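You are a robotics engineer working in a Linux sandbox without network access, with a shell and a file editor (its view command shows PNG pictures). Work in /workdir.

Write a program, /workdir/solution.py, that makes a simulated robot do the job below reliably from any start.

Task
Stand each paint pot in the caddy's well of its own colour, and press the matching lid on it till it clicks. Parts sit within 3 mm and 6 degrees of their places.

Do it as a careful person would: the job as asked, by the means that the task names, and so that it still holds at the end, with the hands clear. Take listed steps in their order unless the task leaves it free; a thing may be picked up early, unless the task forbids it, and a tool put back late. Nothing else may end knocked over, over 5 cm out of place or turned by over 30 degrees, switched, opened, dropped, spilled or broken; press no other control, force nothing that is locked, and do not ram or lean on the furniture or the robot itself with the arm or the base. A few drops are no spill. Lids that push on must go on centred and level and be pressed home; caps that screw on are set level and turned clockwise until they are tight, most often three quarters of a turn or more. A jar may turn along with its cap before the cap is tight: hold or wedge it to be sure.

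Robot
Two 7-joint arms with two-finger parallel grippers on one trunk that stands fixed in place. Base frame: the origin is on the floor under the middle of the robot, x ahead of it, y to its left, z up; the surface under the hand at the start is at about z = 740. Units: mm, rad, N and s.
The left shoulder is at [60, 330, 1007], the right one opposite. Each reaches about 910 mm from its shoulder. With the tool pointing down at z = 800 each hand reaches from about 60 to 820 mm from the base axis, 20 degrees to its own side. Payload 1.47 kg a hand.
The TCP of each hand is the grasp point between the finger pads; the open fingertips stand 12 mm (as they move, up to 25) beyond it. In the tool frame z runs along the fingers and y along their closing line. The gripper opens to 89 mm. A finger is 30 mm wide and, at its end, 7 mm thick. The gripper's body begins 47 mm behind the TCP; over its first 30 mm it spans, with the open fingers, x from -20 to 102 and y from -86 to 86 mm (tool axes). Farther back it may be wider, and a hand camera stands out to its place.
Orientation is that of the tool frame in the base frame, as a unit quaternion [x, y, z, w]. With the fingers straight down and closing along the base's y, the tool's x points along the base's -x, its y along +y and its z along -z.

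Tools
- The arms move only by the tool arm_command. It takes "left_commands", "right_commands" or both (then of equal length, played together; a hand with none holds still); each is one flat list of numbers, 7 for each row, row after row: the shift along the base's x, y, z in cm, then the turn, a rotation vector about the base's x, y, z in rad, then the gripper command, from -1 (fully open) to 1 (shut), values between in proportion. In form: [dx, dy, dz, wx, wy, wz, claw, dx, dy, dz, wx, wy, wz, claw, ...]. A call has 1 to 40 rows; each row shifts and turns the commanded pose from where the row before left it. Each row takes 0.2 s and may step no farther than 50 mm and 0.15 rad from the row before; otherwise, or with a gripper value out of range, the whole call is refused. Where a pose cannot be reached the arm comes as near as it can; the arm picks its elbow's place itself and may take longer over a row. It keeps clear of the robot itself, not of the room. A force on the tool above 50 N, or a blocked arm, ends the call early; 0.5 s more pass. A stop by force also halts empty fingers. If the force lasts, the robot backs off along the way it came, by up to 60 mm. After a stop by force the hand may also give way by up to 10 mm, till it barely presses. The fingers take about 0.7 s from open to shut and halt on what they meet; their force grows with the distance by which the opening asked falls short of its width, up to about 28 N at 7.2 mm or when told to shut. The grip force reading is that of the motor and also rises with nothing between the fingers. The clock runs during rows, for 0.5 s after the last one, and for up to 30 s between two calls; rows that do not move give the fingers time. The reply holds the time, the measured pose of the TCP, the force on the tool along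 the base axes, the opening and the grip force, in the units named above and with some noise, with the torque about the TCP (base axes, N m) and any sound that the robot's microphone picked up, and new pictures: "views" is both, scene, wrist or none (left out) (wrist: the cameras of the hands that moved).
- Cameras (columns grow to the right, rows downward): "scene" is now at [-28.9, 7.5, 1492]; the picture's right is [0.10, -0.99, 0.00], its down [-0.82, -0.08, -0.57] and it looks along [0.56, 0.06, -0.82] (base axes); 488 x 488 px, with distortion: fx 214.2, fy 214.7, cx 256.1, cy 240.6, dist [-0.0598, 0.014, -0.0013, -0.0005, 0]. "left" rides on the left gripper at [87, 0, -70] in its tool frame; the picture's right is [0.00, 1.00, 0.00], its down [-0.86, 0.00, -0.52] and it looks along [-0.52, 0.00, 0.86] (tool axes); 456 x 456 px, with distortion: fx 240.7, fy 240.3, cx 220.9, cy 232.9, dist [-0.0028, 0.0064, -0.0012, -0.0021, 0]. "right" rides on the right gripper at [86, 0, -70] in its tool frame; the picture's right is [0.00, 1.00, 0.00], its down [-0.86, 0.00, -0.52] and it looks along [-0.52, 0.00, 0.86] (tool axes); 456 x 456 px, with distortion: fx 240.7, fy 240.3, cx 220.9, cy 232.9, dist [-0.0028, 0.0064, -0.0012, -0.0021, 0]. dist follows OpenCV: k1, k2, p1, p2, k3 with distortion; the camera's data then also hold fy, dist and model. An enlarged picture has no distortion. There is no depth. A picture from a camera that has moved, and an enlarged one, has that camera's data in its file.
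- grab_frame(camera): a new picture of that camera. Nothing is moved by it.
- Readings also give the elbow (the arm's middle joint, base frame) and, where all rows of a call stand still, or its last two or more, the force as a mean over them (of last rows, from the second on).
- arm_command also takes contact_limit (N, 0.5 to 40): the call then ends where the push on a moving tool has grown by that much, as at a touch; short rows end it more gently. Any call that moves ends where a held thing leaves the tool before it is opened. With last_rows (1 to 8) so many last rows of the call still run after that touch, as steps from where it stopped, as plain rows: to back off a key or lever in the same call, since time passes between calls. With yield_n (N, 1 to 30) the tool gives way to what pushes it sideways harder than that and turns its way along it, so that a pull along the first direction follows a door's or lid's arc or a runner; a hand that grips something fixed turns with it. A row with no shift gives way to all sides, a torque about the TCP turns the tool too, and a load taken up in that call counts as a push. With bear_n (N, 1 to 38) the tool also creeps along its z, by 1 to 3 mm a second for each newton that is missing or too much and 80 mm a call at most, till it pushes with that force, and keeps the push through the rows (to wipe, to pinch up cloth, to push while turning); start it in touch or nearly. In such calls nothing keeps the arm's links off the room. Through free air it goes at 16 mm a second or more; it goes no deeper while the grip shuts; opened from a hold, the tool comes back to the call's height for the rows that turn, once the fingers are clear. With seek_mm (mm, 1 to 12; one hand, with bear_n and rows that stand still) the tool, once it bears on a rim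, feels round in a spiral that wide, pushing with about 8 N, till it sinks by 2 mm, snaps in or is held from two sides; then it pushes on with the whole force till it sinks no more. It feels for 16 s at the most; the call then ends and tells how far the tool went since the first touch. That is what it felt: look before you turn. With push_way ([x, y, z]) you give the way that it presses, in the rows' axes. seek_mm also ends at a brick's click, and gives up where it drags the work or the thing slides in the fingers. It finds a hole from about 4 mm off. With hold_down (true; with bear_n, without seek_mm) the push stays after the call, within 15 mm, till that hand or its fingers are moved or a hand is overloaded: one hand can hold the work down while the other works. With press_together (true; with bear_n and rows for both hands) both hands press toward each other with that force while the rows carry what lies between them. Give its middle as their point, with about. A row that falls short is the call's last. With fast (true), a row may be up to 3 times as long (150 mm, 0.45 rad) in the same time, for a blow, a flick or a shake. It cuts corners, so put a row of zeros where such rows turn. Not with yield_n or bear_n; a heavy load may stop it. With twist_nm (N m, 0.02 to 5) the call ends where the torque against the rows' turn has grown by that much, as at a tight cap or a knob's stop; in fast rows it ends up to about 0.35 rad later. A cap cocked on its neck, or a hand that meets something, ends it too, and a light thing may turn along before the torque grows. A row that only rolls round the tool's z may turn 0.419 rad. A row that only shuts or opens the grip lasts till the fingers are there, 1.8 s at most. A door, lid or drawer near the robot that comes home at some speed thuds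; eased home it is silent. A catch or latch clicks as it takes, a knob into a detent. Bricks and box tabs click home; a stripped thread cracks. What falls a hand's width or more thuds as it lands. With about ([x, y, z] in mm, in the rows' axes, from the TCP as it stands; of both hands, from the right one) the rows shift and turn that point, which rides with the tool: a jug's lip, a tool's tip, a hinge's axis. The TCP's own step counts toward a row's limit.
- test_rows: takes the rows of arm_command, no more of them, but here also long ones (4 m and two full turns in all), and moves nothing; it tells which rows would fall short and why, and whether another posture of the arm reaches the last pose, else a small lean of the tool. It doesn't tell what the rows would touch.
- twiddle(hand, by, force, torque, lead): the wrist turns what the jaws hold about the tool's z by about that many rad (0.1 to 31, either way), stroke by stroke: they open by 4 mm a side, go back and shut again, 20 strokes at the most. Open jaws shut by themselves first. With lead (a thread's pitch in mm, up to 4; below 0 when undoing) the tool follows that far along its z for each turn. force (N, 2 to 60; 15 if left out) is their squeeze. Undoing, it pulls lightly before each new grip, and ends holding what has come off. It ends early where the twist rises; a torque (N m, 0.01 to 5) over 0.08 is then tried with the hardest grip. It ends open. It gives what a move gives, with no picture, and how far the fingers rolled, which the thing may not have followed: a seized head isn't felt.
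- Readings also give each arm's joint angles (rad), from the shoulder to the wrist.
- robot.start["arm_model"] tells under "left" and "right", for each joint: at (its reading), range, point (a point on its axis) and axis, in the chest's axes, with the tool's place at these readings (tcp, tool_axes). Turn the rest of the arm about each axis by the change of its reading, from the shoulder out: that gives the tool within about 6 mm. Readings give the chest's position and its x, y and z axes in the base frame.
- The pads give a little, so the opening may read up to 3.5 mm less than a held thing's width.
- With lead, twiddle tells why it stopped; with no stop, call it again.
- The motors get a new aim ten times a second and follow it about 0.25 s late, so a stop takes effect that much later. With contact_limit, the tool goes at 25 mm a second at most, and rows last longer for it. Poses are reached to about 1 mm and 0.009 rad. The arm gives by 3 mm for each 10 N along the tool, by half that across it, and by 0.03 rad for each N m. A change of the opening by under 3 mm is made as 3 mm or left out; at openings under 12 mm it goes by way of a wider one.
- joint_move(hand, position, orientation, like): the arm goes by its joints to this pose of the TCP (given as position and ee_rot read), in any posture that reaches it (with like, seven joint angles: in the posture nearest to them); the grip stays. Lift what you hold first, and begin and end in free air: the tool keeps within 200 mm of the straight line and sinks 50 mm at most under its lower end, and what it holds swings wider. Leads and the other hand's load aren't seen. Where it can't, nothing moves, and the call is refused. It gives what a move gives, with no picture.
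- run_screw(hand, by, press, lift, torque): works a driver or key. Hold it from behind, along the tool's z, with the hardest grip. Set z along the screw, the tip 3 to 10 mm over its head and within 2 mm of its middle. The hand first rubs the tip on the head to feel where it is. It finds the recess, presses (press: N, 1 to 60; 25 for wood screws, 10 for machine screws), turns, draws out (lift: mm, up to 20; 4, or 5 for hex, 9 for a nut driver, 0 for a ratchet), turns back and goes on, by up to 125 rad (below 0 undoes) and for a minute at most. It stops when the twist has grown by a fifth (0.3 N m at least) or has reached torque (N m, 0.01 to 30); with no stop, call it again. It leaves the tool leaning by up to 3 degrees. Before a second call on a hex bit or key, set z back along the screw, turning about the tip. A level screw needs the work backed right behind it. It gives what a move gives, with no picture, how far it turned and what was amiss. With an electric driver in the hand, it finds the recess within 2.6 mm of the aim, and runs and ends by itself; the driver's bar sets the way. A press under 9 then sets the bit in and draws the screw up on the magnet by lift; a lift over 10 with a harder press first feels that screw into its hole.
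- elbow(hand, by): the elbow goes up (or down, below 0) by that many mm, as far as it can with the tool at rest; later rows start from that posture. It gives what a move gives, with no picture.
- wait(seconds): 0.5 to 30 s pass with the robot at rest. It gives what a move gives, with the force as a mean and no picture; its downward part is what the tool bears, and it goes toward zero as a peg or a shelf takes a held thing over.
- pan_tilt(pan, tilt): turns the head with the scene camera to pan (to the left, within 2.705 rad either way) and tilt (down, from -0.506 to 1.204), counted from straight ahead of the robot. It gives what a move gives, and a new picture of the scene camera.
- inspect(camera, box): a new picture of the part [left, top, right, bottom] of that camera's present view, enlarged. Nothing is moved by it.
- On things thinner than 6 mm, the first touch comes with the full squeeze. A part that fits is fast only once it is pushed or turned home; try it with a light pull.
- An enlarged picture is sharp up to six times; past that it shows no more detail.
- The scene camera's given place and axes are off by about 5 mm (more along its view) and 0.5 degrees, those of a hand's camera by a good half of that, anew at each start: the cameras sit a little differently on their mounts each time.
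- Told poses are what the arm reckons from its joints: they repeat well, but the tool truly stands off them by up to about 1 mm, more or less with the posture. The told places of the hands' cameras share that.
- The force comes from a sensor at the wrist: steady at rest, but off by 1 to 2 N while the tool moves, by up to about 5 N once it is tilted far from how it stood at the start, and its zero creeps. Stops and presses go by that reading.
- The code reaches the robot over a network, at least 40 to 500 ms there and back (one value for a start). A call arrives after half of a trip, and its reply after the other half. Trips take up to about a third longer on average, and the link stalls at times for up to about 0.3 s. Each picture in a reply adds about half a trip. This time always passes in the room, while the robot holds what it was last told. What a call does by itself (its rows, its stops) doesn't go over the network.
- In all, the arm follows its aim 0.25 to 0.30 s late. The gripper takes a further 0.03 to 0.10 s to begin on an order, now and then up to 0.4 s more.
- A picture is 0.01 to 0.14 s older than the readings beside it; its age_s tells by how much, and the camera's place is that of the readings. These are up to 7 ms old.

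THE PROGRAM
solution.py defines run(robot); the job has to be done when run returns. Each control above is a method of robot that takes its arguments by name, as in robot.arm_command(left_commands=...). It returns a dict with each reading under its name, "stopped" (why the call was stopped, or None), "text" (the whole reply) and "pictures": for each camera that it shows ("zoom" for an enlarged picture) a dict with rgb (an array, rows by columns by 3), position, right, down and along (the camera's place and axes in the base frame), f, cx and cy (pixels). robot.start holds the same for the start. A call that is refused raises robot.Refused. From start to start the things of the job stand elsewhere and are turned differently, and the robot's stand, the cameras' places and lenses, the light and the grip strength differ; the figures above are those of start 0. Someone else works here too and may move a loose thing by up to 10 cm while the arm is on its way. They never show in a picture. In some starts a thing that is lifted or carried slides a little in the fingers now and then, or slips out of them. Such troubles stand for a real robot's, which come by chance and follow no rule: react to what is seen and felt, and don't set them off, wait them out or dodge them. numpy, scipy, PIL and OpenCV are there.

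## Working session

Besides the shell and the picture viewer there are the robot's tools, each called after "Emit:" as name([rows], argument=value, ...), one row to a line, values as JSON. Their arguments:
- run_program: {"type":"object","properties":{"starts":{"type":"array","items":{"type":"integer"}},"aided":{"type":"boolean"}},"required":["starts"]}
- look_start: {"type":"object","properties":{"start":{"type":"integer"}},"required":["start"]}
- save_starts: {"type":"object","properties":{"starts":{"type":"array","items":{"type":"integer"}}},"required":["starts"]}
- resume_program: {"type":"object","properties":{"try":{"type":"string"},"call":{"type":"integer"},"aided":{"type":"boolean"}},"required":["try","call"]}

Start 0 reads:
clock: 0.0
left_position: [378.5, 266.6, 1094.7]
left_ee_rot: [0.0, 1.0, 0.0, 0.0]
left_contact_force: [0.0, 0.0, 0.0]
left_wrist_torque: [0.0, 0.0, 0.0]
left_width: 88.9
left_grip_force: 0.1
left_joint angles: [1.028, -0.653, -0.567, 2.14, -0.332, 1.574, -2.581]
left_elbow: [9.8, 466.9, 1267.1]
right_position: [450.8, -102.5, 988.2]
right_ee_rot: [0.0, 1.0, 0.0, -0.001]
right_contact_force: [0.0, 0.0, 0.0]
right_wrist_torque: [0.0, 0.0, 0.0]
right_width: 88.9
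right_grip_force: 0.1
right_joint angles: [0.525, -0.07, 0.002, 2.058, 0.0, 1.155, -2.615]
right_elbow: [87.8, -314.0, 1303.0]
chest position: [0.1, -0.0, 1006.9]
chest axes: [[1.0, 0.0, 0.0], [0.0, 1.0, 0.0], [0.0, 0.0, 1.0]]
head pan, tilt: [0.103, 0.969]
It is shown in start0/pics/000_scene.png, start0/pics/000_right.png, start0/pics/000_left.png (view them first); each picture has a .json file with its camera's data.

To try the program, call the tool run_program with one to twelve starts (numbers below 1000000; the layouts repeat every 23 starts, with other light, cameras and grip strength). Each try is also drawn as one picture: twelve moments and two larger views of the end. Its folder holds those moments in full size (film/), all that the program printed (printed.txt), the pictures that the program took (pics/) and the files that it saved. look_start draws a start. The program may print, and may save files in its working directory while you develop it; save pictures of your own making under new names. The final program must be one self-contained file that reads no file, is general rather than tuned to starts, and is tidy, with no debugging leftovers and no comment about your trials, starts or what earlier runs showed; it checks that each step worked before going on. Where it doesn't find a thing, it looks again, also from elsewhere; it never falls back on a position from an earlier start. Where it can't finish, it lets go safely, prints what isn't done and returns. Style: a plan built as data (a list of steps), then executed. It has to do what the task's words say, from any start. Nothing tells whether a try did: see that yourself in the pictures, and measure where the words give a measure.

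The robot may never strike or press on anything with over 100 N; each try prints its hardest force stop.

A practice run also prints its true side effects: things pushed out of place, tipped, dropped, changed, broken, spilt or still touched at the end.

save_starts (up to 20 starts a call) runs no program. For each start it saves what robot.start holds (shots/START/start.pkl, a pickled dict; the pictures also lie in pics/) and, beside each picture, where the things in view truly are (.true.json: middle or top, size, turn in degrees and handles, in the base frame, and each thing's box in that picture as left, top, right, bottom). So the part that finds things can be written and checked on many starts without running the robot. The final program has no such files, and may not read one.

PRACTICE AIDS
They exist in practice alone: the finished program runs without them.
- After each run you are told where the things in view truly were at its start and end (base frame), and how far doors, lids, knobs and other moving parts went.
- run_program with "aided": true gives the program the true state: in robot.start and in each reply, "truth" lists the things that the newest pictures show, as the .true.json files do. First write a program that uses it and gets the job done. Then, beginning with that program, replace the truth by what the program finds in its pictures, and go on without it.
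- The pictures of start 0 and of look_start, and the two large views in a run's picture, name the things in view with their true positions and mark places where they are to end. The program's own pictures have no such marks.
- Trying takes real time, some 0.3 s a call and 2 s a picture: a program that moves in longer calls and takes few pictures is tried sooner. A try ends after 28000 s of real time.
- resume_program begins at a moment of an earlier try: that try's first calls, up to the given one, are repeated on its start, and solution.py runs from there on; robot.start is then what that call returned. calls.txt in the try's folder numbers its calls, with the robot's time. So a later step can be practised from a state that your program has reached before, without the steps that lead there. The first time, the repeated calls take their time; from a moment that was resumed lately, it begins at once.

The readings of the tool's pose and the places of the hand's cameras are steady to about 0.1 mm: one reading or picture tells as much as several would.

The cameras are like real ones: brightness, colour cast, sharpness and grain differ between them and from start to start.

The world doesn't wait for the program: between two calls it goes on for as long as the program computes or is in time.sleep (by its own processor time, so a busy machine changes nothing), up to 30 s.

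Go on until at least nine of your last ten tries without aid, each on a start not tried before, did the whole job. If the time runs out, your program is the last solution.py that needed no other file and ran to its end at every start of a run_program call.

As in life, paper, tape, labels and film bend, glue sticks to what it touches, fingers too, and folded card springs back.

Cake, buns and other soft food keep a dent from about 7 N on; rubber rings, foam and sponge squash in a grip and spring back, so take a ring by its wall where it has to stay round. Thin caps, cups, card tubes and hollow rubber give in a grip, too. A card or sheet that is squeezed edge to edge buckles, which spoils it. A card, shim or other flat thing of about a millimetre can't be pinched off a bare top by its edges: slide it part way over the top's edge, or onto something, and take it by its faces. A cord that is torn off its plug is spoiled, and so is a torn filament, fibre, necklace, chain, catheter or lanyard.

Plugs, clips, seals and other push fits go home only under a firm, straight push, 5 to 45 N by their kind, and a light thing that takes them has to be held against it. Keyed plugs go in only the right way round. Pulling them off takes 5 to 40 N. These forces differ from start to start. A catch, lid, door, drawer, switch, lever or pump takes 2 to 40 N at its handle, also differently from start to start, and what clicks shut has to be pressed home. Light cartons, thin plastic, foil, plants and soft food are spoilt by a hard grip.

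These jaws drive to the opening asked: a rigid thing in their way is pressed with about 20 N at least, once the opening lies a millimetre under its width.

```bash
cd /workdir; ls -laR . | head -60; cat start0/pics/*.json; nproc; free -g
```

```text
.:
total 16
drwxr-xr-x  4 agent agent 4096 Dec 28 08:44 .
drwxr-xr-x 22 root  root  4096 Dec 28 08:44 ..
drwxr-xr-x  2 agent agent 4096 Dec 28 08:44 pics
drwxr-xr-x  3 agent agent 4096 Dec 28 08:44 start0

./pics:
total 8
drwxr-xr-x 2 agent agent 4096 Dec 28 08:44 .
drwxr-xr-x 4 agent agent 4096 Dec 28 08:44 ..

./start0:
total 12
drwxr-xr-x 3 agent agent 4096 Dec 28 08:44 .
drwxr-xr-x 4 agent agent 4096 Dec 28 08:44 ..
drwxr-xr-x 2 agent agent 4096 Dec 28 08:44 pics

./start0/pics:
total 944
drwxr-xr-x 2 agent agent   4096 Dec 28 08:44 .
drwxr-xr-x 3 agent agent   4096 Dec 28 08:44 ..
-rw-r--r-- 1 agent agent    271 Jan  1  1970 000_left.json
-rw-r--r-- 1 agent agent 310386 Jan  1  1970 000_left.png
-rw-r--r-- 1 agent agent    276 Jan  1  1970 000_right.json
-rw-r--r-- 1 agent agent 302226 Jan  1  1970 000_right.png
-rw-r--r-- 1 agent agent    273 Jan  1  1970 000_scene.json
-rw-r--r-- 1 agent agent 329245 Jan  1  1970 000_scene.png
{"position": [291.1, 266.5, 1163.6], "right": [-0.001, 1.0, -0.0006], "down": [0.8557, 0.0012, 0.5174], "along": [0.5174, -0.0, -0.8557], "f": 240.7, "cx": 220.9, "cy": 232.9, "fy": 240.3, "dist": [-0.0028, 0.0064, -0.0012, -0.0021, 0], "model": "radial", "age_s": 0.038}{"position": [363.7, -102.1, 1058.4], "right": [-0.0005, 1.0, -0.0004], "down": [0.8565, 0.0007, 0.5162], "along": [0.5162, -0.0001, -0.8565], "f": 240.7, "cx": 220.9, "cy": 232.9, "fy": 240.3, "dist": [-0.0028, 0.0064, -0.0012, -0.0021, 0], "model": "radial", "age_s": 0.031}{"position": [-28.9, 7.5, 1492.0], "right": [0.1029, -0.9947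, 0.0], "down": [-0.8202, -0.0848, -0.5658], "along": [0.5628, 0.0582, -0.8245], "f": 214.2, "cx": 256.1, "cy": 240.6, "fy": 214.7, "dist": [-0.0598, 0.014, -0.0013, -0.0005, 0], "model": "radial", "age_s": 0.035}2
               total        used        free      shared  buff/cache   available
Mem:               3           0           3           0           0           3
Swap:              0           0           0
```

View /workdir/start0/pics/000_scene.png

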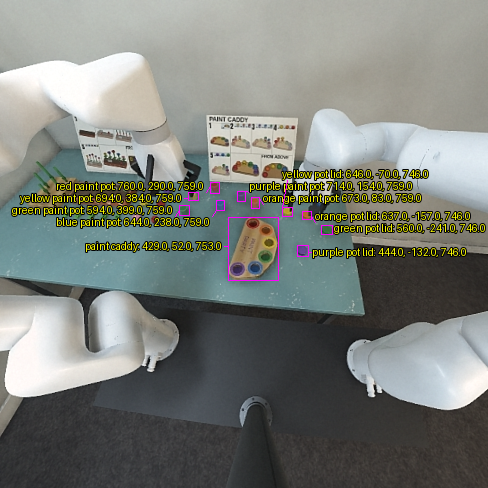

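View /workdir/start0/pics/000_right.png

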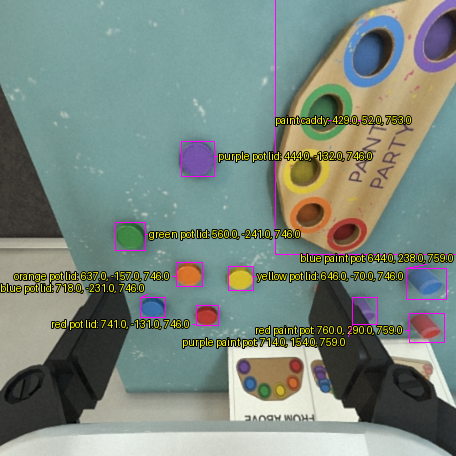

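View /workdir/start0/pics/000_left.png

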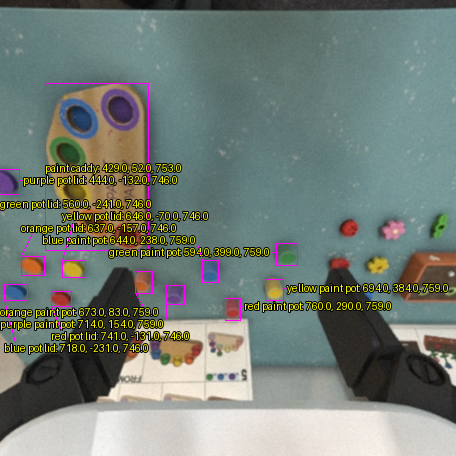

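Emit:
save_starts(starts=[0,1,2,3,4,5,6,7,8,9,10,11])

```text
shots/0: start.pkl, pics/000_scene.true.json, pics/000_right.true.json, pics/000_left.true.json
shots/1: start.pkl, pics/000_scene.true.json, pics/000_right.true.json, pics/000_left.true.json
shots/2: start.pkl, pics/000_scene.true.json, pics/000_right.true.json, pics/000_left.true.json
shots/3: start.pkl, pics/000_scene.true.json, pics/000_right.true.json, pics/000_left.true.json
shots/4: start.pkl, pics/000_scene.true.json, pics/000_right.true.json, pics/000_left.true.json
shots/5: start.pkl, pics/000_scene.true.json, pics/000_right.true.json, pics/000_left.true.json
shots/6: start.pkl, pics/000_scene.true.json, pics/000_right.true.json, pics/000_left.true.json
shots/7: start.pkl, pics/000_scene.true.json, pics/000_right.true.json, pics/000_left.true.json
shots/8: start.pkl, pics/000_scene.true.json, pics/000_right.true.json, pics/000_left.true.json
shots/9: start.pkl, pics/000_scene.true.json, pics/000_right.true.json, pics/000_left.true.json
shots/10: start.pkl, pics/000_scene.true.json, pics/000_right.true.json, pics/000_left.true.json
shots/11: start.pkl, pics/000_scene.true.json, pics/000_right.true.json, pics/000_left.true.json
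```

```bash
cd /workdir; ls -R shots | head -40; cat shots/0/pics/*scene.true.json; python3 -c "
import pickle
d=pickle.load(open('shots/0/start.pkl','rb'))
for k,v in d.items():
    if k!='pictures': print(k,':',v)
for k,v in d['pictures'].items(): print(k,{a:(b if a!='rgb' else b.shape) for a,b in v.items()})
"
```

```text
shots:
0
1
10
11
2
3
4
5
6
7
8
9

shots/0:
pics
start.pkl

shots/0/pics:
000_left.json
000_left.png
000_left.true.json
000_right.json
000_right.png
000_right.true.json
000_scene.json
000_scene.png
000_scene.true.json

shots/1:
pics
start.pkl

shots/1/pics:
000_left.json
000_left.png
000_left.true.json
000_right.json
000_right.png
000_right.true.json
{"time_s": 0.0, "things": [{"name": "paint caddy", "centre": [429.0, 52.0, 753.0], "size": [291.0, 156.0, 26.0], "yaw": 171.0, "tilt": 0, "foot_top_z": [740.0, 766.0], "box": [228, 217, 278, 280]}, {"name": "red paint pot", "centre": [760.0, 290.0, 759.0], "size": [36.0, 36.0, 38.0], "yaw": -22.0, "tilt": 0, "foot_top_z": [740.0, 778.0], "box": [210, 182, 219, 193]}, {"name": "orange paint pot", "centre": [673.0, 83.0, 759.0], "size": [36.0, 36.0, 38.0], "yaw": 155.0, "tilt": 0, "foot_top_z": [740.0, 778.0], "box": [251, 197, 259, 208]}, {"name": "yellow paint pot", "centre": [694.0, 384.0, 759.0], "size": [36.0, 36.0, 38.0], "yaw": 83.0, "tilt": 0, "foot_top_z": [740.0, 778.0], "box": [188, 192, 198, 200]}, {"name": "green paint pot", "centre": [594.0, 399.0, 759.0], "size": [36.0, 36.0, 38.0], "yaw": 44.0, "tilt": 0, "foot_top_z": [740.0, 778.0], "box": [179, 205, 189, 215]}, {"name": "blue paint pot", "centre": [644.0, 238.0, 759.0], "size": [36.0, 36.0, 38.0], "yaw": -79.0, "tilt": 0, "foot_top_z": [740.0, 778.0], "box": [216, 200, 224, 210]}, {"name": "purple paint pot", "centre": [714.0, 154.0, 759.0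], "size": [36.0, 36.0, 38.0], "yaw": 156.0, "tilt": 0, "foot_top_z": [740.0, 778.0], "box": [237, 191, 245, 201]}, {"name": "red pot lid", "centre": [741.0, -131.0, 746.0], "size": [43.0, 43.0, 12.0], "yaw": -177.0, "tilt": 0, "foot_top_z": [740.0, 752.0]}, {"name": "orange pot lid", "centre": [637.0, -157.0, 746.0], "size": [43.0, 43.0, 12.0], "yaw": 21.0, "tilt": 0, "foot_top_z": [740.0, 752.0], "box": [302, 211, 311, 219]}, {"name": "yellow pot lid", "centre": [646.0, -70.0, 746.0], "size": [43.0, 43.0, 12.0], "yaw": -95.0, "tilt": 0, "foot_top_z": [740.0, 752.0], "box": [282, 207, 292, 216]}, {"name": "green pot lid", "centre": [560.0, -241.0, 746.0], "size": [43.0, 43.0, 12.0], "yaw": 166.0, "tilt": 0, "foot_top_z": [740.0, 752.0], "box": [321, 225, 332, 234]}, {"name": "blue pot lid", "centre": [718.0, -231.0, 746.0], "size": [43.0, 43.0, 12.0], "yaw": 52.0, "tilt": 0, "foot_top_z": [740.0, 752.0]}, {"name": "purple pot lid", "centre": [444.0, -132.0, 746.0], "size": [43.0, 43.0, 12.0], "yaw": -47.0, "tilt": 0, "foot_top_z": [740.0, 752.0], "box": [297, 245, 308, 256]}]}stopped : None
text : clock: 0.0
left_position: [378.5, 266.6, 1094.7]
left_ee_rot: [0.0, 1.0, 0.0, 0.0]
left_contact_force: [0.0, 0.0, 0.0]
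left_wrist_torque: [0.0, 0.0, 0.0]
left_width: 88.9
left_grip_force: 0.1
left_joint angles: [1.028, -0.653, -0.567, 2.14, -0.332, 1.574, -2.581]
left_elbow: [9.8, 466.9, 1267.1]
right_position: [450.8, -102.5, 988.2]
right_ee_rot: [0.0, 1.0, 0.0, -0.001]
right_contact_force: [0.0, 0.0, 0.0]
right_wrist_torque: [0.0, 0.0, 0.0]
right_width: 88.9
right_grip_force: 0.1
right_joint angles: [0.525, -0.07, 0.002, 2.058, 0.0, 1.155, -2.615]
right_elbow: [87.8, -314.0, 1303.0]
chest position: [0.1, -0.0, 1006.9]
chest axes: [[1.0, 0.0, 0.0], [0.0, 1.0, 0.0], [0.0, 0.0, 1.0]]
head pan, tilt: [0.103, 0.969]
clock : 0.0
left_position : [378.5, 266.6, 1094.7]
left_ee_rot : [0.0, 1.0, 0.0, 0.0]
left_contact_force : [0.0, 0.0, 0.0]
left_wrist_torque : [0.0, 0.0, 0.0]
left_width : 88.9
left_grip_force : 0.1
left_joint angles : [1.028, -0.653, -0.567, 2.14, -0.332, 1.574, -2.581]
left_elbow : [9.8, 466.9, 1267.1]
right_position : [450.8, -102.5, 988.2]
right_ee_rot : [0.0, 1.0, 0.0, -0.001]
right_contact_force : [0.0, 0.0, 0.0]
right_wrist_torque : [0.0, 0.0, 0.0]
right_width : 88.9
right_grip_force : 0.1
right_joint angles : [0.525, -0.07, 0.002, 2.058, 0.0, 1.155, -2.615]
right_elbow : [87.8, -314.0, 1303.0]
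chest position : [0.1, -0.0, 1006.9]
chest axes : [[1.0, 0.0, 0.0], [0.0, 1.0, 0.0], [0.0, 0.0, 1.0]]
head pan, tilt : [0.103, 0.969]
arm_model : {'left': {'at': [1.02835, -0.65328, -0.56671, 2.13942, -0.33231, 1.57464, -2.58204], 'range': [[-3.05433, 3.05433], [-2.02458, 2.05949], [-3.05433, 3.05433], [-0.05236, 3.15905], [-3.05433, 3.05433], [-1.65806, 3.10669], [-3.05433, 3.05433]], 'point': [[60.0, 330.0, 0.0], [60.0, 330.0, 0.0], [-31.9, 482.5, 232.7], [10.4, 466.9, 259.6], [313.9, 307.0, 334.3], [313.9, 307.0, 334.3], [378.4, 266.6, 237.4]], 'axis': [[0.0, 0.0, -1.0], [0.8564, 0.5163, 0.0], [0.3138, -0.5205, -0.7941], [0.5024, 0.8007, -0.3263], [-0.8479, 0.5302, -0.0043], [0.5302, 0.8479, -0.0001], [-0.0004, 0.0004, 1.0]], 'slides': [False, False, False, False, False, False, False], 'tcp': [378.4, 266.6, 87.6], 'tool_axes': [[-1.0, -0.0007, -0.0004], [-0.0007, 1.0, -0.0004], [0.0004, -0.0004, -1.0]]}, 'right': {'at': [0.52517, -0.06964, 0.00175, 2.05739, 0.00087, 1.15488, -2.61485], 'range': [[-3.05433, 3.05433], [-2.02458, 2.05949], [-3.05433, 3.05433], [-0.05236, 3.15905], [-3.05433, 3.05433], [-1.65806, 3.10669], [-3.05433, 3.05433]], 'point': [[60.0, -330.0, 0.0], [60.0, -330.0, 0.0], [42.4, -340.2, 292.3], [87.6, -313.9, 295.9], [385.5, -140.6, 228.1], [385.5, -140.6, 228.1], [451.1, -102.5, 131.0]], 'axis': [[0.0, 0.0, 1.0], [-0.5013, 0.8653, 0.0], [-0.0602, -0.0348, 0.9976], [-0.5028, 0.8644, -0.0001], [0.7904, 0.4597, -0.405], [-0.5025, 0.8646, 0.0006], [-0.0013, 0.0, -1.0]], 'slides': [False, False, False, False, False, False, False], 'tcp': [450.9, -102.5, -18.8], 'tool_axes': [[-1.0, 0.0002, 0.0013], [0.0002, 1.0, 0.0], [-0.0013, 0.0, -1.0]]}}
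scene {'position': array([ -28.9,    7.5, 1492. ]), 'right': array([ 0.1029, -0.9947,  0.    ]), 'down': array([-0.8202, -0.0848, -0.5658]), 'along': array([ 0.5628,  0.0582, -0.8245]), 'f': 214.2, 'cx': 256.1, 'cy': 240.6, 'fy': 214.7, 'dist': array([-0.0598,  0.014 , -0.0013, -0.0005,  0.    ]), 'model': 'radial', 'age_s': 0.035, 'rgb': (488, 488, 3)}
right {'position': array([ 363.7, -102.1, 1058.4]), 'right': array([-5.e-04,  1.e+00, -4.e-04]), 'down': array([8.565e-01, 7.000e-04, 5.162e-01]), 'along': array([ 5.162e-01, -1.000e-04, -8.565e-01]), 'f': 240.7, 'cx': 220.9, 'cy': 232.9, 'fy': 240.3, 'dist': array([-0.0028,  0.0064, -0.0012, -0.0021,  0.    ]), 'model': 'radial', 'age_s': 0.031, 'rgb': (456, 456, 3)}
left {'position': array([ 291.1,  266.5, 1163.6]), 'right': array([-1.e-03,  1.e+00, -6.e-04]), 'down': array([0.8557, 0.0012, 0.5174]), 'along': array([ 0.5174, -0.    , -0.8557]), 'f': 240.7, 'cx': 220.9, 'cy': 232.9, 'fy': 240.3, 'dist': array([-0.0028,  0.0064, -0.0012, -0.0021,  0.    ]), 'model': 'radial', 'age_s': 0.038, 'rgb': (456, 456, 3)}
```

Emit:
save_starts(starts=[12,13,14,15,16,17,18,19,20,21,22,23,24,25])

```text
shots/12: start.pkl, pics/000_scene.true.json, pics/000_right.true.json, pics/000_left.true.json
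shots/13: start.pkl, pics/000_scene.true.json, pics/000_right.true.json, pics/000_left.true.json
shots/14: start.pkl, pics/000_scene.true.json, pics/000_right.true.json, pics/000_left.true.json
shots/15: start.pkl, pics/000_scene.true.json, pics/000_right.true.json, pics/000_left.true.json
shots/16: start.pkl, pics/000_scene.true.json, pics/000_right.true.json, pics/000_left.true.json
shots/17: start.pkl, pics/000_scene.true.json, pics/000_right.true.json, pics/000_left.true.json
shots/18: start.pkl, pics/000_scene.true.json, pics/000_right.true.json, pics/000_left.true.json
shots/19: start.pkl, pics/000_scene.true.json, pics/000_right.true.json, pics/000_left.true.json
shots/20: start.pkl, pics/000_scene.true.json, pics/000_right.true.json, pics/000_left.true.json
shots/21: start.pkl, pics/000_scene.true.json, pics/000_right.true.json, pics/000_left.true.json
shots/22: start.pkl, pics/000_scene.true.json, pics/000_right.true.json, pics/000_left.true.json
shots/23: start.pkl, pics/000_scene.true.json, pics/000_right.true.json, pics/000_left.true.json
shots/24: start.pkl, pics/000_scene.true.json, pics/000_right.true.json, pics/000_left.true.json
shots/25: start.pkl, pics/000_scene.true.json, pics/000_right.true.json, pics/000_left.true.json
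```

```bash
cd /workdir; cat > summ.py <<'E'
import json,pickle,glob,sys
import numpy as np
for s in range(26):
    d=pickle.load(open(f'shots/{s}/start.pkl','rb'))
    T={}
    for f in glob.glob(f'shots/{s}/pics/*.true.json'):
        for t in json.load(open(f))['things']: T[t['name']]=t
    print('---',s,d['left_position'],d['right_position'],d['head pan, tilt'],d['chest position'], d['left_ee_rot'],d['right_ee_rot'])
    for n,t in T.items(): print('   ',n,t['centre'],t['size'],t['yaw'],t['tilt'],t['foot_top_z'],{k:v for k,v in t.items() if k not in('name','centre','size','yaw','tilt','foot_top_z','box')} or '')
E
python3 summ.py | head -190
```

```text
--- 0 [378.5, 266.6, 1094.7] [450.8, -102.5, 988.2] [0.103, 0.969] [0.1, -0.0, 1006.9] [0.0, 1.0, 0.0, 0.0] [0.0, 1.0, 0.0, -0.001]
    paint caddy [429.0, 52.0, 753.0] [291.0, 156.0, 26.0] 171.0 0 [740.0, 766.0] 
    red paint pot [760.0, 290.0, 759.0] [36.0, 36.0, 38.0] -22.0 0 [740.0, 778.0] 
    orange paint pot [673.0, 83.0, 759.0] [36.0, 36.0, 38.0] 155.0 0 [740.0, 778.0] 
    yellow paint pot [694.0, 384.0, 759.0] [36.0, 36.0, 38.0] 83.0 0 [740.0, 778.0] 
    green paint pot [594.0, 399.0, 759.0] [36.0, 36.0, 38.0] 44.0 0 [740.0, 778.0] 
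    blue paint pot [644.0, 238.0, 759.0] [36.0, 36.0, 38.0] -79.0 0 [740.0, 778.0] 
    purple paint pot [714.0, 154.0, 759.0] [36.0, 36.0, 38.0] 156.0 0 [740.0, 778.0] 
    red pot lid [741.0, -131.0, 746.0] [43.0, 43.0, 12.0] -177.0 0 [740.0, 752.0] 
    orange pot lid [637.0, -157.0, 746.0] [43.0, 43.0, 12.0] 21.0 0 [740.0, 752.0] 
    yellow pot lid [646.0, -70.0, 746.0] [43.0, 43.0, 12.0] -95.0 0 [740.0, 752.0] 
    green pot lid [560.0, -241.0, 746.0] [43.0, 43.0, 12.0] 166.0 0 [740.0, 752.0] 
    blue pot lid [718.0, -231.0, 746.0] [43.0, 43.0, 12.0] 52.0 0 [740.0, 752.0] 
    purple pot lid [444.0, -132.0, 746.0] [43.0, 43.0, 12.0] -47.0 0 [740.0, 752.0] 
--- 1 [414.4, 206.8, 1084.5] [380.0, -94.6, 1087.0] [0.037, 0.845] [-0.1, 0.1, 1006.9] [0.0, 1.0, 0.0, 0.0] [0.0, 1.0, 0.0, 0.0]
    paint caddy [627.0, -44.0, 753.0] [291.0, 156.0, 26.0] -98.0 0 [740.0, 766.0] 
    red paint pot [641.0, 211.0, 759.0] [36.0, 36.0, 38.0] 77.0 0 [740.0, 778.0] 
    orange paint pot [773.0, 221.0, 759.0] [36.0, 36.0, 38.0] -57.0 0 [740.0, 778.0] 
    yellow paint pot [483.0, 258.0, 759.0] [36.0, 36.0, 38.0] -43.0 0 [740.0, 778.0] 
    green paint pot [513.0, 166.0, 759.0] [36.0, 36.0, 38.0] -123.0 0 [740.0, 778.0] 
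    blue paint pot [781.0, 6.0, 759.0] [36.0, 36.0, 38.0] 111.0 0 [740.0, 778.0] 
    purple paint pot [623.0, 318.0, 759.0] [36.0, 36.0, 38.0] 3.0 0 [740.0, 778.0] 
    red pot lid [429.0, -314.0, 746.0] [43.0, 43.0, 12.0] -21.0 0 [740.0, 752.0] 
    orange pot lid [724.0, -266.0, 746.0] [43.0, 43.0, 12.0] 6.0 0 [740.0, 752.0] 
    yellow pot lid [514.0, -271.0, 746.0] [43.0, 43.0, 12.0] -133.0 0 [740.0, 752.0] 
    green pot lid [439.0, -130.0, 746.0] [43.0, 43.0, 12.0] -14.0 0 [740.0, 752.0] 
    blue pot lid [815.0, -318.0, 746.0] [43.0, 43.0, 12.0] -22.0 0 [740.0, 752.0] 
    purple pot lid [450.0, 26.0, 746.0] [43.0, 43.0, 12.0] 53.0 0 [740.0, 752.0] 
    painted ladybird [537.0, 420.0, 750.0] [31.0, 34.0, 20.0] -90.0 0 [740.0, 760.0] 
    red rose head [630.0, 421.0, 752.0] [40.0, 39.0, 24.0] -90.0 0 [740.0, 764.0] 
--- 2 [428.5, 174.3, 1028.1] [425.5, -181.0, 1008.8] [0.017, 0.97] [0.1, -0.1, 1007.1] [-0.001, 1.0, 0.0, 0.0] [-0.001, 1.0, -0.001, 0.0]
    paint caddy [698.0, 8.0, 753.0] [291.0, 156.0, 26.0] -101.0 0 [740.0, 766.0] 
    red paint pot [560.0, 358.0, 759.0] [36.0, 36.0, 38.0] 76.0 0 [740.0, 778.0] 
    orange paint pot [519.0, 61.0, 759.0] [36.0, 36.0, 38.0] 68.0 0 [740.0, 778.0] 
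    yellow paint pot [602.0, 292.0, 759.0] [36.0, 36.0, 38.0] -77.0 0 [740.0, 778.0] 
    green paint pot [573.0, 224.0, 759.0] [36.0, 36.0, 38.0] 110.0 0 [740.0, 778.0] 
    blue paint pot [541.0, 141.0, 759.0] [36.0, 36.0, 38.0] -137.0 0 [740.0, 778.0] 
    purple paint pot [417.0, 102.0, 759.0] [36.0, 36.0, 38.0] -137.0 0 [740.0, 778.0] 
    red pot lid [785.0, -208.0, 746.0] [43.0, 43.0, 12.0] -79.0 0 [740.0, 752.0] 
    orange pot lid [446.0, -155.0, 746.0] [43.0, 43.0, 12.0] 142.0 0 [740.0, 752.0] 
    yellow pot lid [573.0, -311.0, 746.0] [43.0, 43.0, 12.0] -171.0 0 [740.0, 752.0] 
    green pot lid [714.0, -267.0, 746.0] [43.0, 43.0, 12.0] -3.0 0 [740.0, 752.0] 
    blue pot lid [524.0, -43.0, 746.0] [43.0, 43.0, 12.0] 61.0 0 [740.0, 752.0] 
    purple pot lid [651.0, -371.0, 746.0] [43.0, 43.0, 12.0] -98.0 0 [740.0, 752.0] 
    painted ladybird [537.0, 420.0, 750.0] [31.0, 34.0, 20.0] -90.0 0 [740.0, 760.0] 
    red rose head [630.0, 421.0, 752.0] [40.0, 39.0, 24.0] -90.0 0 [740.0, 764.0] 
    pink daisy head [538.0, 505.0, 751.0] [42.0, 39.0, 23.0] -90.0 0 [740.0, 763.0] 
--- 3 [437.7, 150.9, 1055.0] [398.2, -235.0, 1058.2] [-0.14, 0.981] [0.2, 0.1, 1006.9] [-0.001, 1.0, -0.001, 0.0] [0.0, 1.0, 0.0, -0.001]
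    paint caddy [705.0, -16.0, 753.0] [291.0, 156.0, 26.0] -86.0 0 [740.0, 766.0] 
    red paint pot [509.0, 81.0, 759.0] [36.0, 36.0, 38.0] 164.0 0 [740.0, 778.0] 
    orange paint pot [589.0, 186.0, 759.0] [36.0, 36.0, 38.0] -135.0 0 [740.0, 778.0] 
    yellow paint pot [665.0, 219.0, 759.0] [36.0, 36.0, 38.0] 5.0 0 [740.0, 778.0] 
    green paint pot [473.0, -19.0, 759.0] [36.0, 36.0, 38.0] -48.0 0 [740.0, 778.0] 
    blue paint pot [447.0, 180.0, 759.0] [36.0, 36.0, 38.0] -180.0 0 [740.0, 778.0] 
    purple paint pot [474.0, 284.0, 759.0] [36.0, 36.0, 38.0] -72.0 0 [740.0, 778.0] 
    red pot lid [675.0, -254.0, 746.0] [43.0, 43.0, 12.0] -87.0 0 [740.0, 752.0] 
    orange pot lid [757.0, -213.0, 746.0] [43.0, 43.0, 12.0] -30.0 0 [740.0, 752.0] 
    yellow pot lid [533.0, -301.0, 746.0] [43.0, 43.0, 12.0] 47.0 0 [740.0, 752.0] 
    green pot lid [558.0, -179.0, 746.0] [43.0, 43.0, 12.0] -127.0 0 [740.0, 752.0] 
    blue pot lid [568.0, -28.0, 746.0] [43.0, 43.0, 12.0] 133.0 0 [740.0, 752.0] 
    purple pot lid [591.0, -375.0, 746.0] [43.0, 43.0, 12.0] 59.0 0 [740.0, 752.0] 
    painted ladybird [537.0, 420.0, 750.0] [31.0, 34.0, 20.0] -90.0 0 [740.0, 760.0] 
    red rose head [630.0, 421.0, 752.0] [40.0, 39.0, 24.0] -90.0 0 [740.0, 764.0] 
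--- 4 [439.0, 147.8, 992.2] [436.6, -230.3, 1067.1] [-0.093, 0.799] [-0.1, -0.0, 1007.0] [0.0, 1.0, 0.0, -0.001] [0.002, 1.0, -0.002, 0.0]
    paint caddy [667.0, -63.0, 753.0] [291.0, 156.0, 26.0] -74.0 0 [740.0, 766.0] 
    red paint pot [385.0, 46.0, 759.0] [36.0, 36.0, 38.0] 12.0 0 [740.0, 778.0] 
    orange paint pot [483.0, -5.0, 759.0] [36.0, 36.0, 38.0] -99.0 0 [740.0, 778.0] 
    yellow paint pot [504.0, 134.0, 759.0] [36.0, 36.0, 38.0] -87.0 0 [740.0, 778.0] 
    green paint pot [636.0, 251.0, 759.0] [36.0, 36.0, 38.0] -168.0 0 [740.0, 778.0] 
    blue paint pot [836.0, 162.0, 759.0] [36.0, 36.0, 38.0] 50.0 0 [740.0, 778.0] 
    purple paint pot [725.0, 203.0, 759.0] [36.0, 36.0, 38.0] -68.0 0 [740.0, 778.0] 
    red pot lid [437.0, -400.0, 746.0] [43.0, 43.0, 12.0] -83.0 0 [740.0, 752.0] 
    orange pot lid [612.0, -468.0, 746.0] [43.0, 43.0, 12.0] -131.0 0 [740.0, 752.0] 
    yellow pot lid [437.0, -227.0, 746.0] [43.0, 43.0, 12.0] 19.0 0 [740.0, 752.0] 
    green pot lid [777.0, -364.0, 746.0] [43.0, 43.0, 12.0] 160.0 0 [740.0, 752.0] 
    blue pot lid [598.0, -319.0, 746.0] [43.0, 43.0, 12.0] -24.0 0 [740.0, 752.0] 
    purple pot lid [501.0, -135.0, 746.0] [43.0, 43.0, 12.0] -174.0 0 [740.0, 752.0] 
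    painted ladybird [537.0, 320.0, 750.0] [31.0, 34.0, 20.0] -90.0 0 [740.0, 760.0] 
    red rose head [630.0, 321.0, 752.0] [40.0, 39.0, 24.0] -90.0 0 [740.0, 764.0] 
    pink daisy head [538.0, 405.0, 751.0] [42.0, 39.0, 23.0] -90.0 0 [740.0, 763.0] 
--- 5 [350.8, 605.4, 1003.8] [408.6, -217.1, 1073.0] [0.112, 0.958] [0.0, -0.1, 1006.9] [0.0, 1.0, 0.0, 0.0] [0.0, 1.0, 0.0, 0.0]
    paint caddy [654.0, -39.0, 753.0] [291.0, 156.0, 26.0] -2.0 0 [740.0, 766.0] 
    red paint pot [722.0, 203.0, 759.0] [36.0, 36.0, 38.0] 52.0 0 [740.0, 778.0] 
    orange paint pot [714.0, 307.0, 759.0] [36.0, 36.0, 38.0] -48.0 0 [740.0, 778.0] 
    yellow paint pot [586.0, 140.0, 759.0] [36.0, 36.0, 38.0] -128.0 0 [740.0, 778.0] 
    green paint pot [593.0, 274.0, 759.0] [36.0, 36.0, 38.0] 89.0 0 [740.0, 778.0] 
    blue paint pot [470.0, 355.0, 759.0] [36.0, 36.0, 38.0] 121.0 0 [740.0, 778.0] 
    purple paint pot [406.0, 92.0, 759.0] [36.0, 36.0, 38.0] 163.0 0 [740.0, 778.0] 
    red pot lid [687.0, -225.0, 746.0] [43.0, 43.0, 12.0] 103.0 0 [740.0, 752.0] 
    orange pot lid [639.0, -301.0, 746.0] [43.0, 43.0, 12.0] -140.0 0 [740.0, 752.0] 
    yellow pot lid [549.0, -220.0, 746.0] [43.0, 43.0, 12.0] -153.0 0 [740.0, 752.0] 
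    green pot lid [420.0, -56.0, 746.0] [43.0, 43.0, 12.0] 154.0 0 [740.0, 752.0] 
    blue pot lid [368.0, -203.0, 746.0] [43.0, 43.0, 12.0] 64.0 0 [740.0, 752.0] 
    purple pot lid [725.0, 113.0, 746.0] [43.0, 43.0, 12.0] -115.0 0 [740.0, 752.0] 
    leaf pair [533.0, 665.0, 746.0] [56.0, 21.0, 13.0] -4.0 0 [740.0, 753.0] 
    pink daisy head [538.0, 505.0, 751.0] [42.0, 39.0, 23.0] -90.0 0 [740.0, 763.0] 
--- 6 [437.1, 152.4, 1059.3] [414.9, -285.9, 1021.6] [-0.157, 0.962] [0.1, -0.1, 1006.9] [-0.001, 1.0, 0.0, 0.0] [-0.001, 1.0, 0.0, 0.0]
    paint caddy [738.0, -77.0, 753.0] [291.0, 156.0, 26.0] -90.0 0 [740.0, 766.0] 
    red paint pot [739.0, 239.0, 759.0] [36.0, 36.0, 38.0] 35.0 0 [740.0, 778.0] 
    orange paint pot [486.0, -1.0, 759.0] [36.0, 36.0, 38.0] 140.0 0 [740.0, 778.0] 
    yellow paint pot [488.0, -74.0, 759.0] [36.0, 36.0, 38.0] 38.0 0 [740.0, 778.0] 
    green paint pot [417.0, -2.0, 759.0] [36.0, 36.0, 38.0] 61.0 0 [740.0, 778.0] 
    blue paint pot [460.0, 172.0, 759.0] [36.0, 36.0, 38.0] -102.0 0 [740.0, 778.0] 
    purple paint pot [592.0, 6.0, 759.0] [36.0, 36.0, 38.0] -56.0 0 [740.0, 778.0] 
    red pot lid [539.0, -273.0, 746.0] [43.0, 43.0, 12.0] 167.0 0 [740.0, 752.0] 
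    orange pot lid [619.0, -437.0, 746.0] [43.0, 43.0, 12.0] -161.0 0 [740.0, 752.0] 
    yellow pot lid [659.0, -293.0, 746.0] [43.0, 43.0, 12.0] 46.0 0 [740.0, 752.0] 
    green pot lid [744.0, -330.0, 746.0] [43.0, 43.0, 12.0] -37.0 0 [740.0, 752.0] 
    blue pot lid [597.0, -185.0, 746.0] [43.0, 43.0, 12.0] 134.0 0 [740.0, 752.0] 
    purple pot lid [601.0, -73.0, 746.0] [43.0, 43.0, 12.0] -10.0 0 [740.0, 752.0] 
    painted ladybird [587.0, 370.0, 750.0] [31.0, 34.0, 20.0] -90.0 0 [740.0, 760.0] 
    red rose head [680.0, 371.0, 752.0] [40.0, 39.0, 24.0] -90.0 0 [740.0, 764.0] 
--- 7 [398.4, 235.6, 1094.0] [451.6, -101.5, 1047.8] [0.066, 0.906] [0.1, 0.1, 1007.0] [0.0, 1.0, 0.0, 0.0] [0.0, 1.0, 0.0, 0.0]
    paint caddy [611.0, 120.0, 753.0] [291.0, 156.0, 26.0] -87.0 0 [740.0, 766.0] 
    red paint pot [792.0, 409.0, 759.0] [36.0, 36.0, 38.0] -79.0 0 [740.0, 778.0] 
    orange paint pot [383.0, 185.0, 759.0] [36.0, 36.0, 38.0] 40.0 0 [740.0, 778.0] 
    yellow paint pot [771.0, 344.0, 759.0] [36.0, 36.0, 38.0] 64.0 0 [740.0, 778.0] 
    green paint pot [449.0, 159.0, 759.0] [36.0, 36.0, 38.0] 140.0 0 [740.0, 778.0] 
    blue paint pot [585.0, 314.0, 759.0] [36.0, 36.0, 38.0] 62.0 0 [740.0, 778.0] 
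    purple paint pot [736.0, 204.0, 759.0] [36.0, 36.0, 38.0] -86.0 0 [740.0, 778.0] 
    red pot lid [777.0, -77.0, 746.0] [43.0, 43.0, 12.0] 156.0 0 [740.0, 752.0] 
    orange pot lid [539.0, -148.0, 746.0] [43.0, 43.0, 12.0] -106.0 0 [740.0, 752.0] 
    yellow pot lid [465.0, 30.0, 746.0] [43.0, 43.0, 12.0] 166.0 0 [740.0, 752.0] 
    green pot lid [445.0, -127.0, 746.0] [43.0, 43.0, 12.0] -169.0 0 [740.0, 752.0] 
    blue pot lid [604.0, -182.0, 746.0] [43.0, 43.0, 12.0] 88.0 0 [740.0, 752.0] 
    purple pot lid [468.0, -267.0, 746.0] [43.0, 43.0, 12.0] 175.0 0 [740.0, 752.0] 
--- 8 [414.8, 262.4, 1019.7] [447.7, -117.2, 1003.3] [0.311, 0.909] [0.0, -0.2, 1006.9] [0.0, 1.0, 0.0, 0.0] [-0.001, 1.0, 0.0, 0.0]
    paint caddy [658.0, 180.0, 753.0] [291.0, 156.0, 26.0] -90.0 0 [740.0, 766.0] 
    red paint pot [414.0, 411.0, 759.0] [36.0, 36.0, 38.0] -106.0 0 [740.0, 778.0] 
    orange paint pot [491.0, 92.0, 759.0] [36.0, 36.0, 38.0] 82.0 0 [740.0, 778.0] 
    yellow paint pot [778.0, 145.0, 759.0] [36.0, 36.0, 38.0] 106.0 0 [740.0, 778.0] 
    green paint pot [522.0, 152.0, 759.0] [36.0, 36.0, 38.0] -94.0 0 [740.0, 778.0] 
    blue paint pot [625.0, 508.0, 759.0] [36.0, 36.0, 38.0] 148.0 0 [740.0, 778.0] 
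    purple paint pot [415.0, 102.0, 759.0] [36.0, 36.0, 38.0] 107.0 0 [740.0, 778.0] 
    red pot lid [555.0, -193.0, 746.0] [43.0, 43.0, 12.0] 28.0 0 [740.0, 752.0] 
    orange pot lid [662.0, -99.0, 746.0] [43.0, 43.0, 12.0] -150.0 0 [740.0, 752.0] 
    yellow pot lid [585.0, -65.0, 746.0] [43.0, 43.0, 12.0] 115.0 0 [740.0, 752.0] 
    green pot lid [470.0, 10.0, 746.0] [43.0, 43.0, 12.0] -153.0 0 [740.0, 752.0] 
    blue pot lid [734.0, -161.0, 746.0] [43.0, 43.0, 12.0] 7.0 0 [740.0, 752.0] 
    purple pot lid [622.0, -198.0, 746.0] [43.0, 43.0, 12.0] 94.0 0 [740.0, 752.0] 
--- 9 [418.0, 198.6, 1073.2] [365.5, -140.1, 1083.7] [-0.054, 0.878] [0.0, -0.1, 1006.9] [-0.001, 1.0, 0.0, -0.001] [-0.001, 1.0, 0.0, -0.001]
    paint caddy [671.0, 31.0, 753.0] [291.0, 156.0, 26.0] -173.0 0 [740.0, 766.0] 
    red paint pot [386.0, 169.0, 759.0] [36.0, 36.0, 38.0] 95.0 0 [740.0, 778.0] 
    orange paint pot [464.0, 41.0, 759.0] [36.0, 36.0, 38.0] -92.0 0 [740.0, 778.0] 
    yellow paint pot [685.0, 311.0, 759.0] [36.0, 36.0, 38.0] -118.0 0 [740.0, 778.0] 
    green paint pot [737.0, 200.0, 759.0] [36.0, 36.0, 38.0] -96.0 0 [740.0, 778.0] 
    blue paint pot [834.0, 280.0, 759.0] [36.0, 36.0, 38.0] -70.0 0 [740.0, 778.0] 
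    purple paint pot [478.0, 205.0, 759.0] [36.0, 36.0, 38.0] 97.0 0 [740.0, 778.0] 
    red pot lid [752.0, -272.0, 746.0] [43.0, 43.0, 12.0] 94.0 0 [740.0, 752.0] 
    orange pot lid [502.0, -192.0, 746.0] [43.0, 43.0, 12.0] -49.0 0 [740.0, 752.0] 
    yellow pot lid [580.0, -119.0, 746.0] [43.0, 43.0, 12.0] 91.0 0 [740.0, 752.0] 
    green pot lid [718.0, -124.0, 746.0] [43.0, 43.0, 12.0] -105.0 0 [740.0, 752.0] 
    blue pot lid [649.0, -212.0, 746.0] [43.0, 43.0, 12.0] -145.0 0 [740.0, 752.0] 
    purple pot lid [571.0, -271.0, 746.0] [43.0, 43.0, 12.0] -94.0 0 [740.0, 752.0] 
--- 10 [411.1, 213.0, 1087.8] [425.3, -183.1, 1052.7] [0.091, 0.892] [-0.0, 0.0, 1006.9] [-0.001, 1.0, 0.001, -0.001] [0.0, 1.0, 0.0, 0.001]
    paint caddy [686.0, 43.0, 753.0] [291.0, 156.0, 26.0] -88.0 0 [740.0, 766.0] 
    red paint pot [680.0, 305.0, 759.0] [36.0, 36.0, 38.0] 56.0 0 [740.0, 778.0] 
    orange paint pot [412.0, 29.0, 759.0] [36.0, 36.0, 38.0] -152.0 0 [740.0, 778.0] 
    yellow paint pot [422.0, 148.0, 759.0] [36.0, 36.0, 38.0] -70.0 0 [740.0, 778.0] 
    green paint pot [645.0, 394.0, 759.0] [36.0, 36.0, 38.0] 57.0 0 [740.0, 778.0] 
    blue paint pot [757.0, 337.0, 759.0] [36.0, 36.0, 38.0] 60.0 0 [740.0, 778.0] 
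    purple paint pot [745.0, 232.0, 759.0] [36.0, 36.0, 38.0] -111.0 0 [740.0, 778.0] 
    red pot lid [492.0, -257.0, 746.0] [43.0, 43.0, 12.0] 98.0 0 [740.0, 752.0] 
    orange pot lid [765.0, -206.0, 746.0] [43.0, 43.0, 12.0] 10.0 0 [740.0, 752.0] 
    yellow pot lid [509.0, -42.0, 746.0] [43.0, 43.0, 12.0] -166.0 0 [740.0, 752.0] 
    green pot lid [545.0, -194.0, 746.0] [43.0, 43.0, 12.0] -95.0 0 [740.0, 752.0] 
    blue pot lid [798.0, -308.0, 746.0] [43.0, 43.0, 12.0] -36.0 0 [740.0, 752.0] 
    purple pot lid [642.0, -331.0, 746.0] [43.0, 43.0, 12.0] 156.0 0 [740.0, 752.0] 
    painted ladybird [537.0, 470.0, 750.0] [31.0, 34.0, 20.0] -90.0 0 [740.0, 760.0] 
--- 11 [423.6, 184.5, 1013.5] [361.5, -150.7, 1087.0] [-0.014, 0.956] [0.1, 0.0, 1007.1] [0.0, 1.0, 0.0, -0.002] [0.0, 1.0, 0.0, 0.0]
    paint caddy [484.0, 88.0, 753.0] [291.0, 156.0, 26.0] -141.0 0 [740.0, 766.0] 
    red paint pot [412.0, 319.0, 759.0] [36.0, 36.0, 38.0] -53.0 0 [740.0, 778.0] 
    orange paint pot [772.0, 372.0, 759.0] [36.0, 36.0, 38.0] 54.0 0 [740.0, 778.0] 
    yellow paint pot [646.0, 286.0, 759.0] [36.0, 36.0, 38.0] 61.0 0 [740.0, 778.0] 
    green paint pot [581.0, 360.0, 759.0] [36.0, 36.0, 38.0] 56.0 0 [740.0, 778.0] 
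    blue paint pot [670.0, 361.0, 759.0] [36.0, 36.0, 38.0] 7.0 0 [740.0, 778.0] 
    purple paint pot [508.0, 336.0, 759.0] [36.0, 36.0, 38.0] -7.0 0 [740.0, 778.0] 
    red pot lid [568.0, -234.0, 746.0] [43.0, 43.0, 12.0] 174.0 0 [740.0, 752.0] 
    orange pot lid [389.0, -172.0, 746.0] [43.0, 43.0, 12.0] -102.0 0 [740.0, 752.0] 
    yellow pot lid [555.0, -316.0, 746.0] [43.0, 43.0, 12.0] 145.0 0 [740.0, 752.0] 
    green pot lid [805.0, -318.0, 746.0] [43.0, 43.0, 12.0] -153.0 0 [740.0, 752.0] 
    blue pot lid [617.0, -166.0, 746.0] [43.0, 43.0, 12.0] 28.0 0 [740.0, 752.0] 
    purple pot lid [703.0, -308.0, 746.0] [43.0, 43.0, 12.0] 79.0 0 [740.0, 752.0] 
    painted ladybird [537.0, 470.0, 750.0] [31.0, 34.0, 20.0] -90.0 0 [740.0, 760.0] 
    red rose head [630.0, 471.0, 752.0] [40.0, 39.0, 24.0] -90.0 0 [740.0, 764.0] 
--- 12 [411.3, 212.0, 1022.9] [415.1, -204.8, 1079.7] [0.108, 0.906] [0.0, 0.1, 1007.2] [0.001, 1.0, 0.0, 0.001] [0.0, 1.0, 0.0, 0.001]
    paint caddy [692.0, -20.0, 753.0] [291.0, 156.0, 26.0] -90.0 0 [740.0, 766.0] 
    red paint pot [764.0, 328.0, 759.0] [36.0, 36.0, 38.0] -45.0 0 [740.0, 778.0] 
    orange paint pot [470.0, 229.0, 759.0] [36.0, 36.0, 38.0] 163.0 0 [740.0, 778.0] 
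    yellow paint pot [593.0, 359.0, 759.0] [36.0, 36.0, 38.0] -5.0 0 [740.0, 778.0] Traceback (most recent call last):
  File "/workdir/summ.py", line 9, in <module>
    for n,t in T.items(): print('   ',n,t['centre'],t['size'],t['yaw'],t['tilt'],t['foot_top_z'],{k:v for k,v in t.items() if k not in('name','centre','size','yaw','tilt','foot_top_z','box')} or '')
                          ~~~~~^^^^^^^^^^^^^^^^^^^^^^^^^^^^^^^^^^^^^^^^^^^^^^^^^^^^^^^^^^^^^^^^^^^^^^^^^^^^^^^^^^^^^^^^^^^^^^^^^^^^^^^^^^^^^^^^^^^^^^^^^^^^^^^^^^^^^^^^^^^^^^^^^^^^^^^^^^^^^^^^^^^^^^^
BrokenPipeError: [Errno 32] Broken pipe
```

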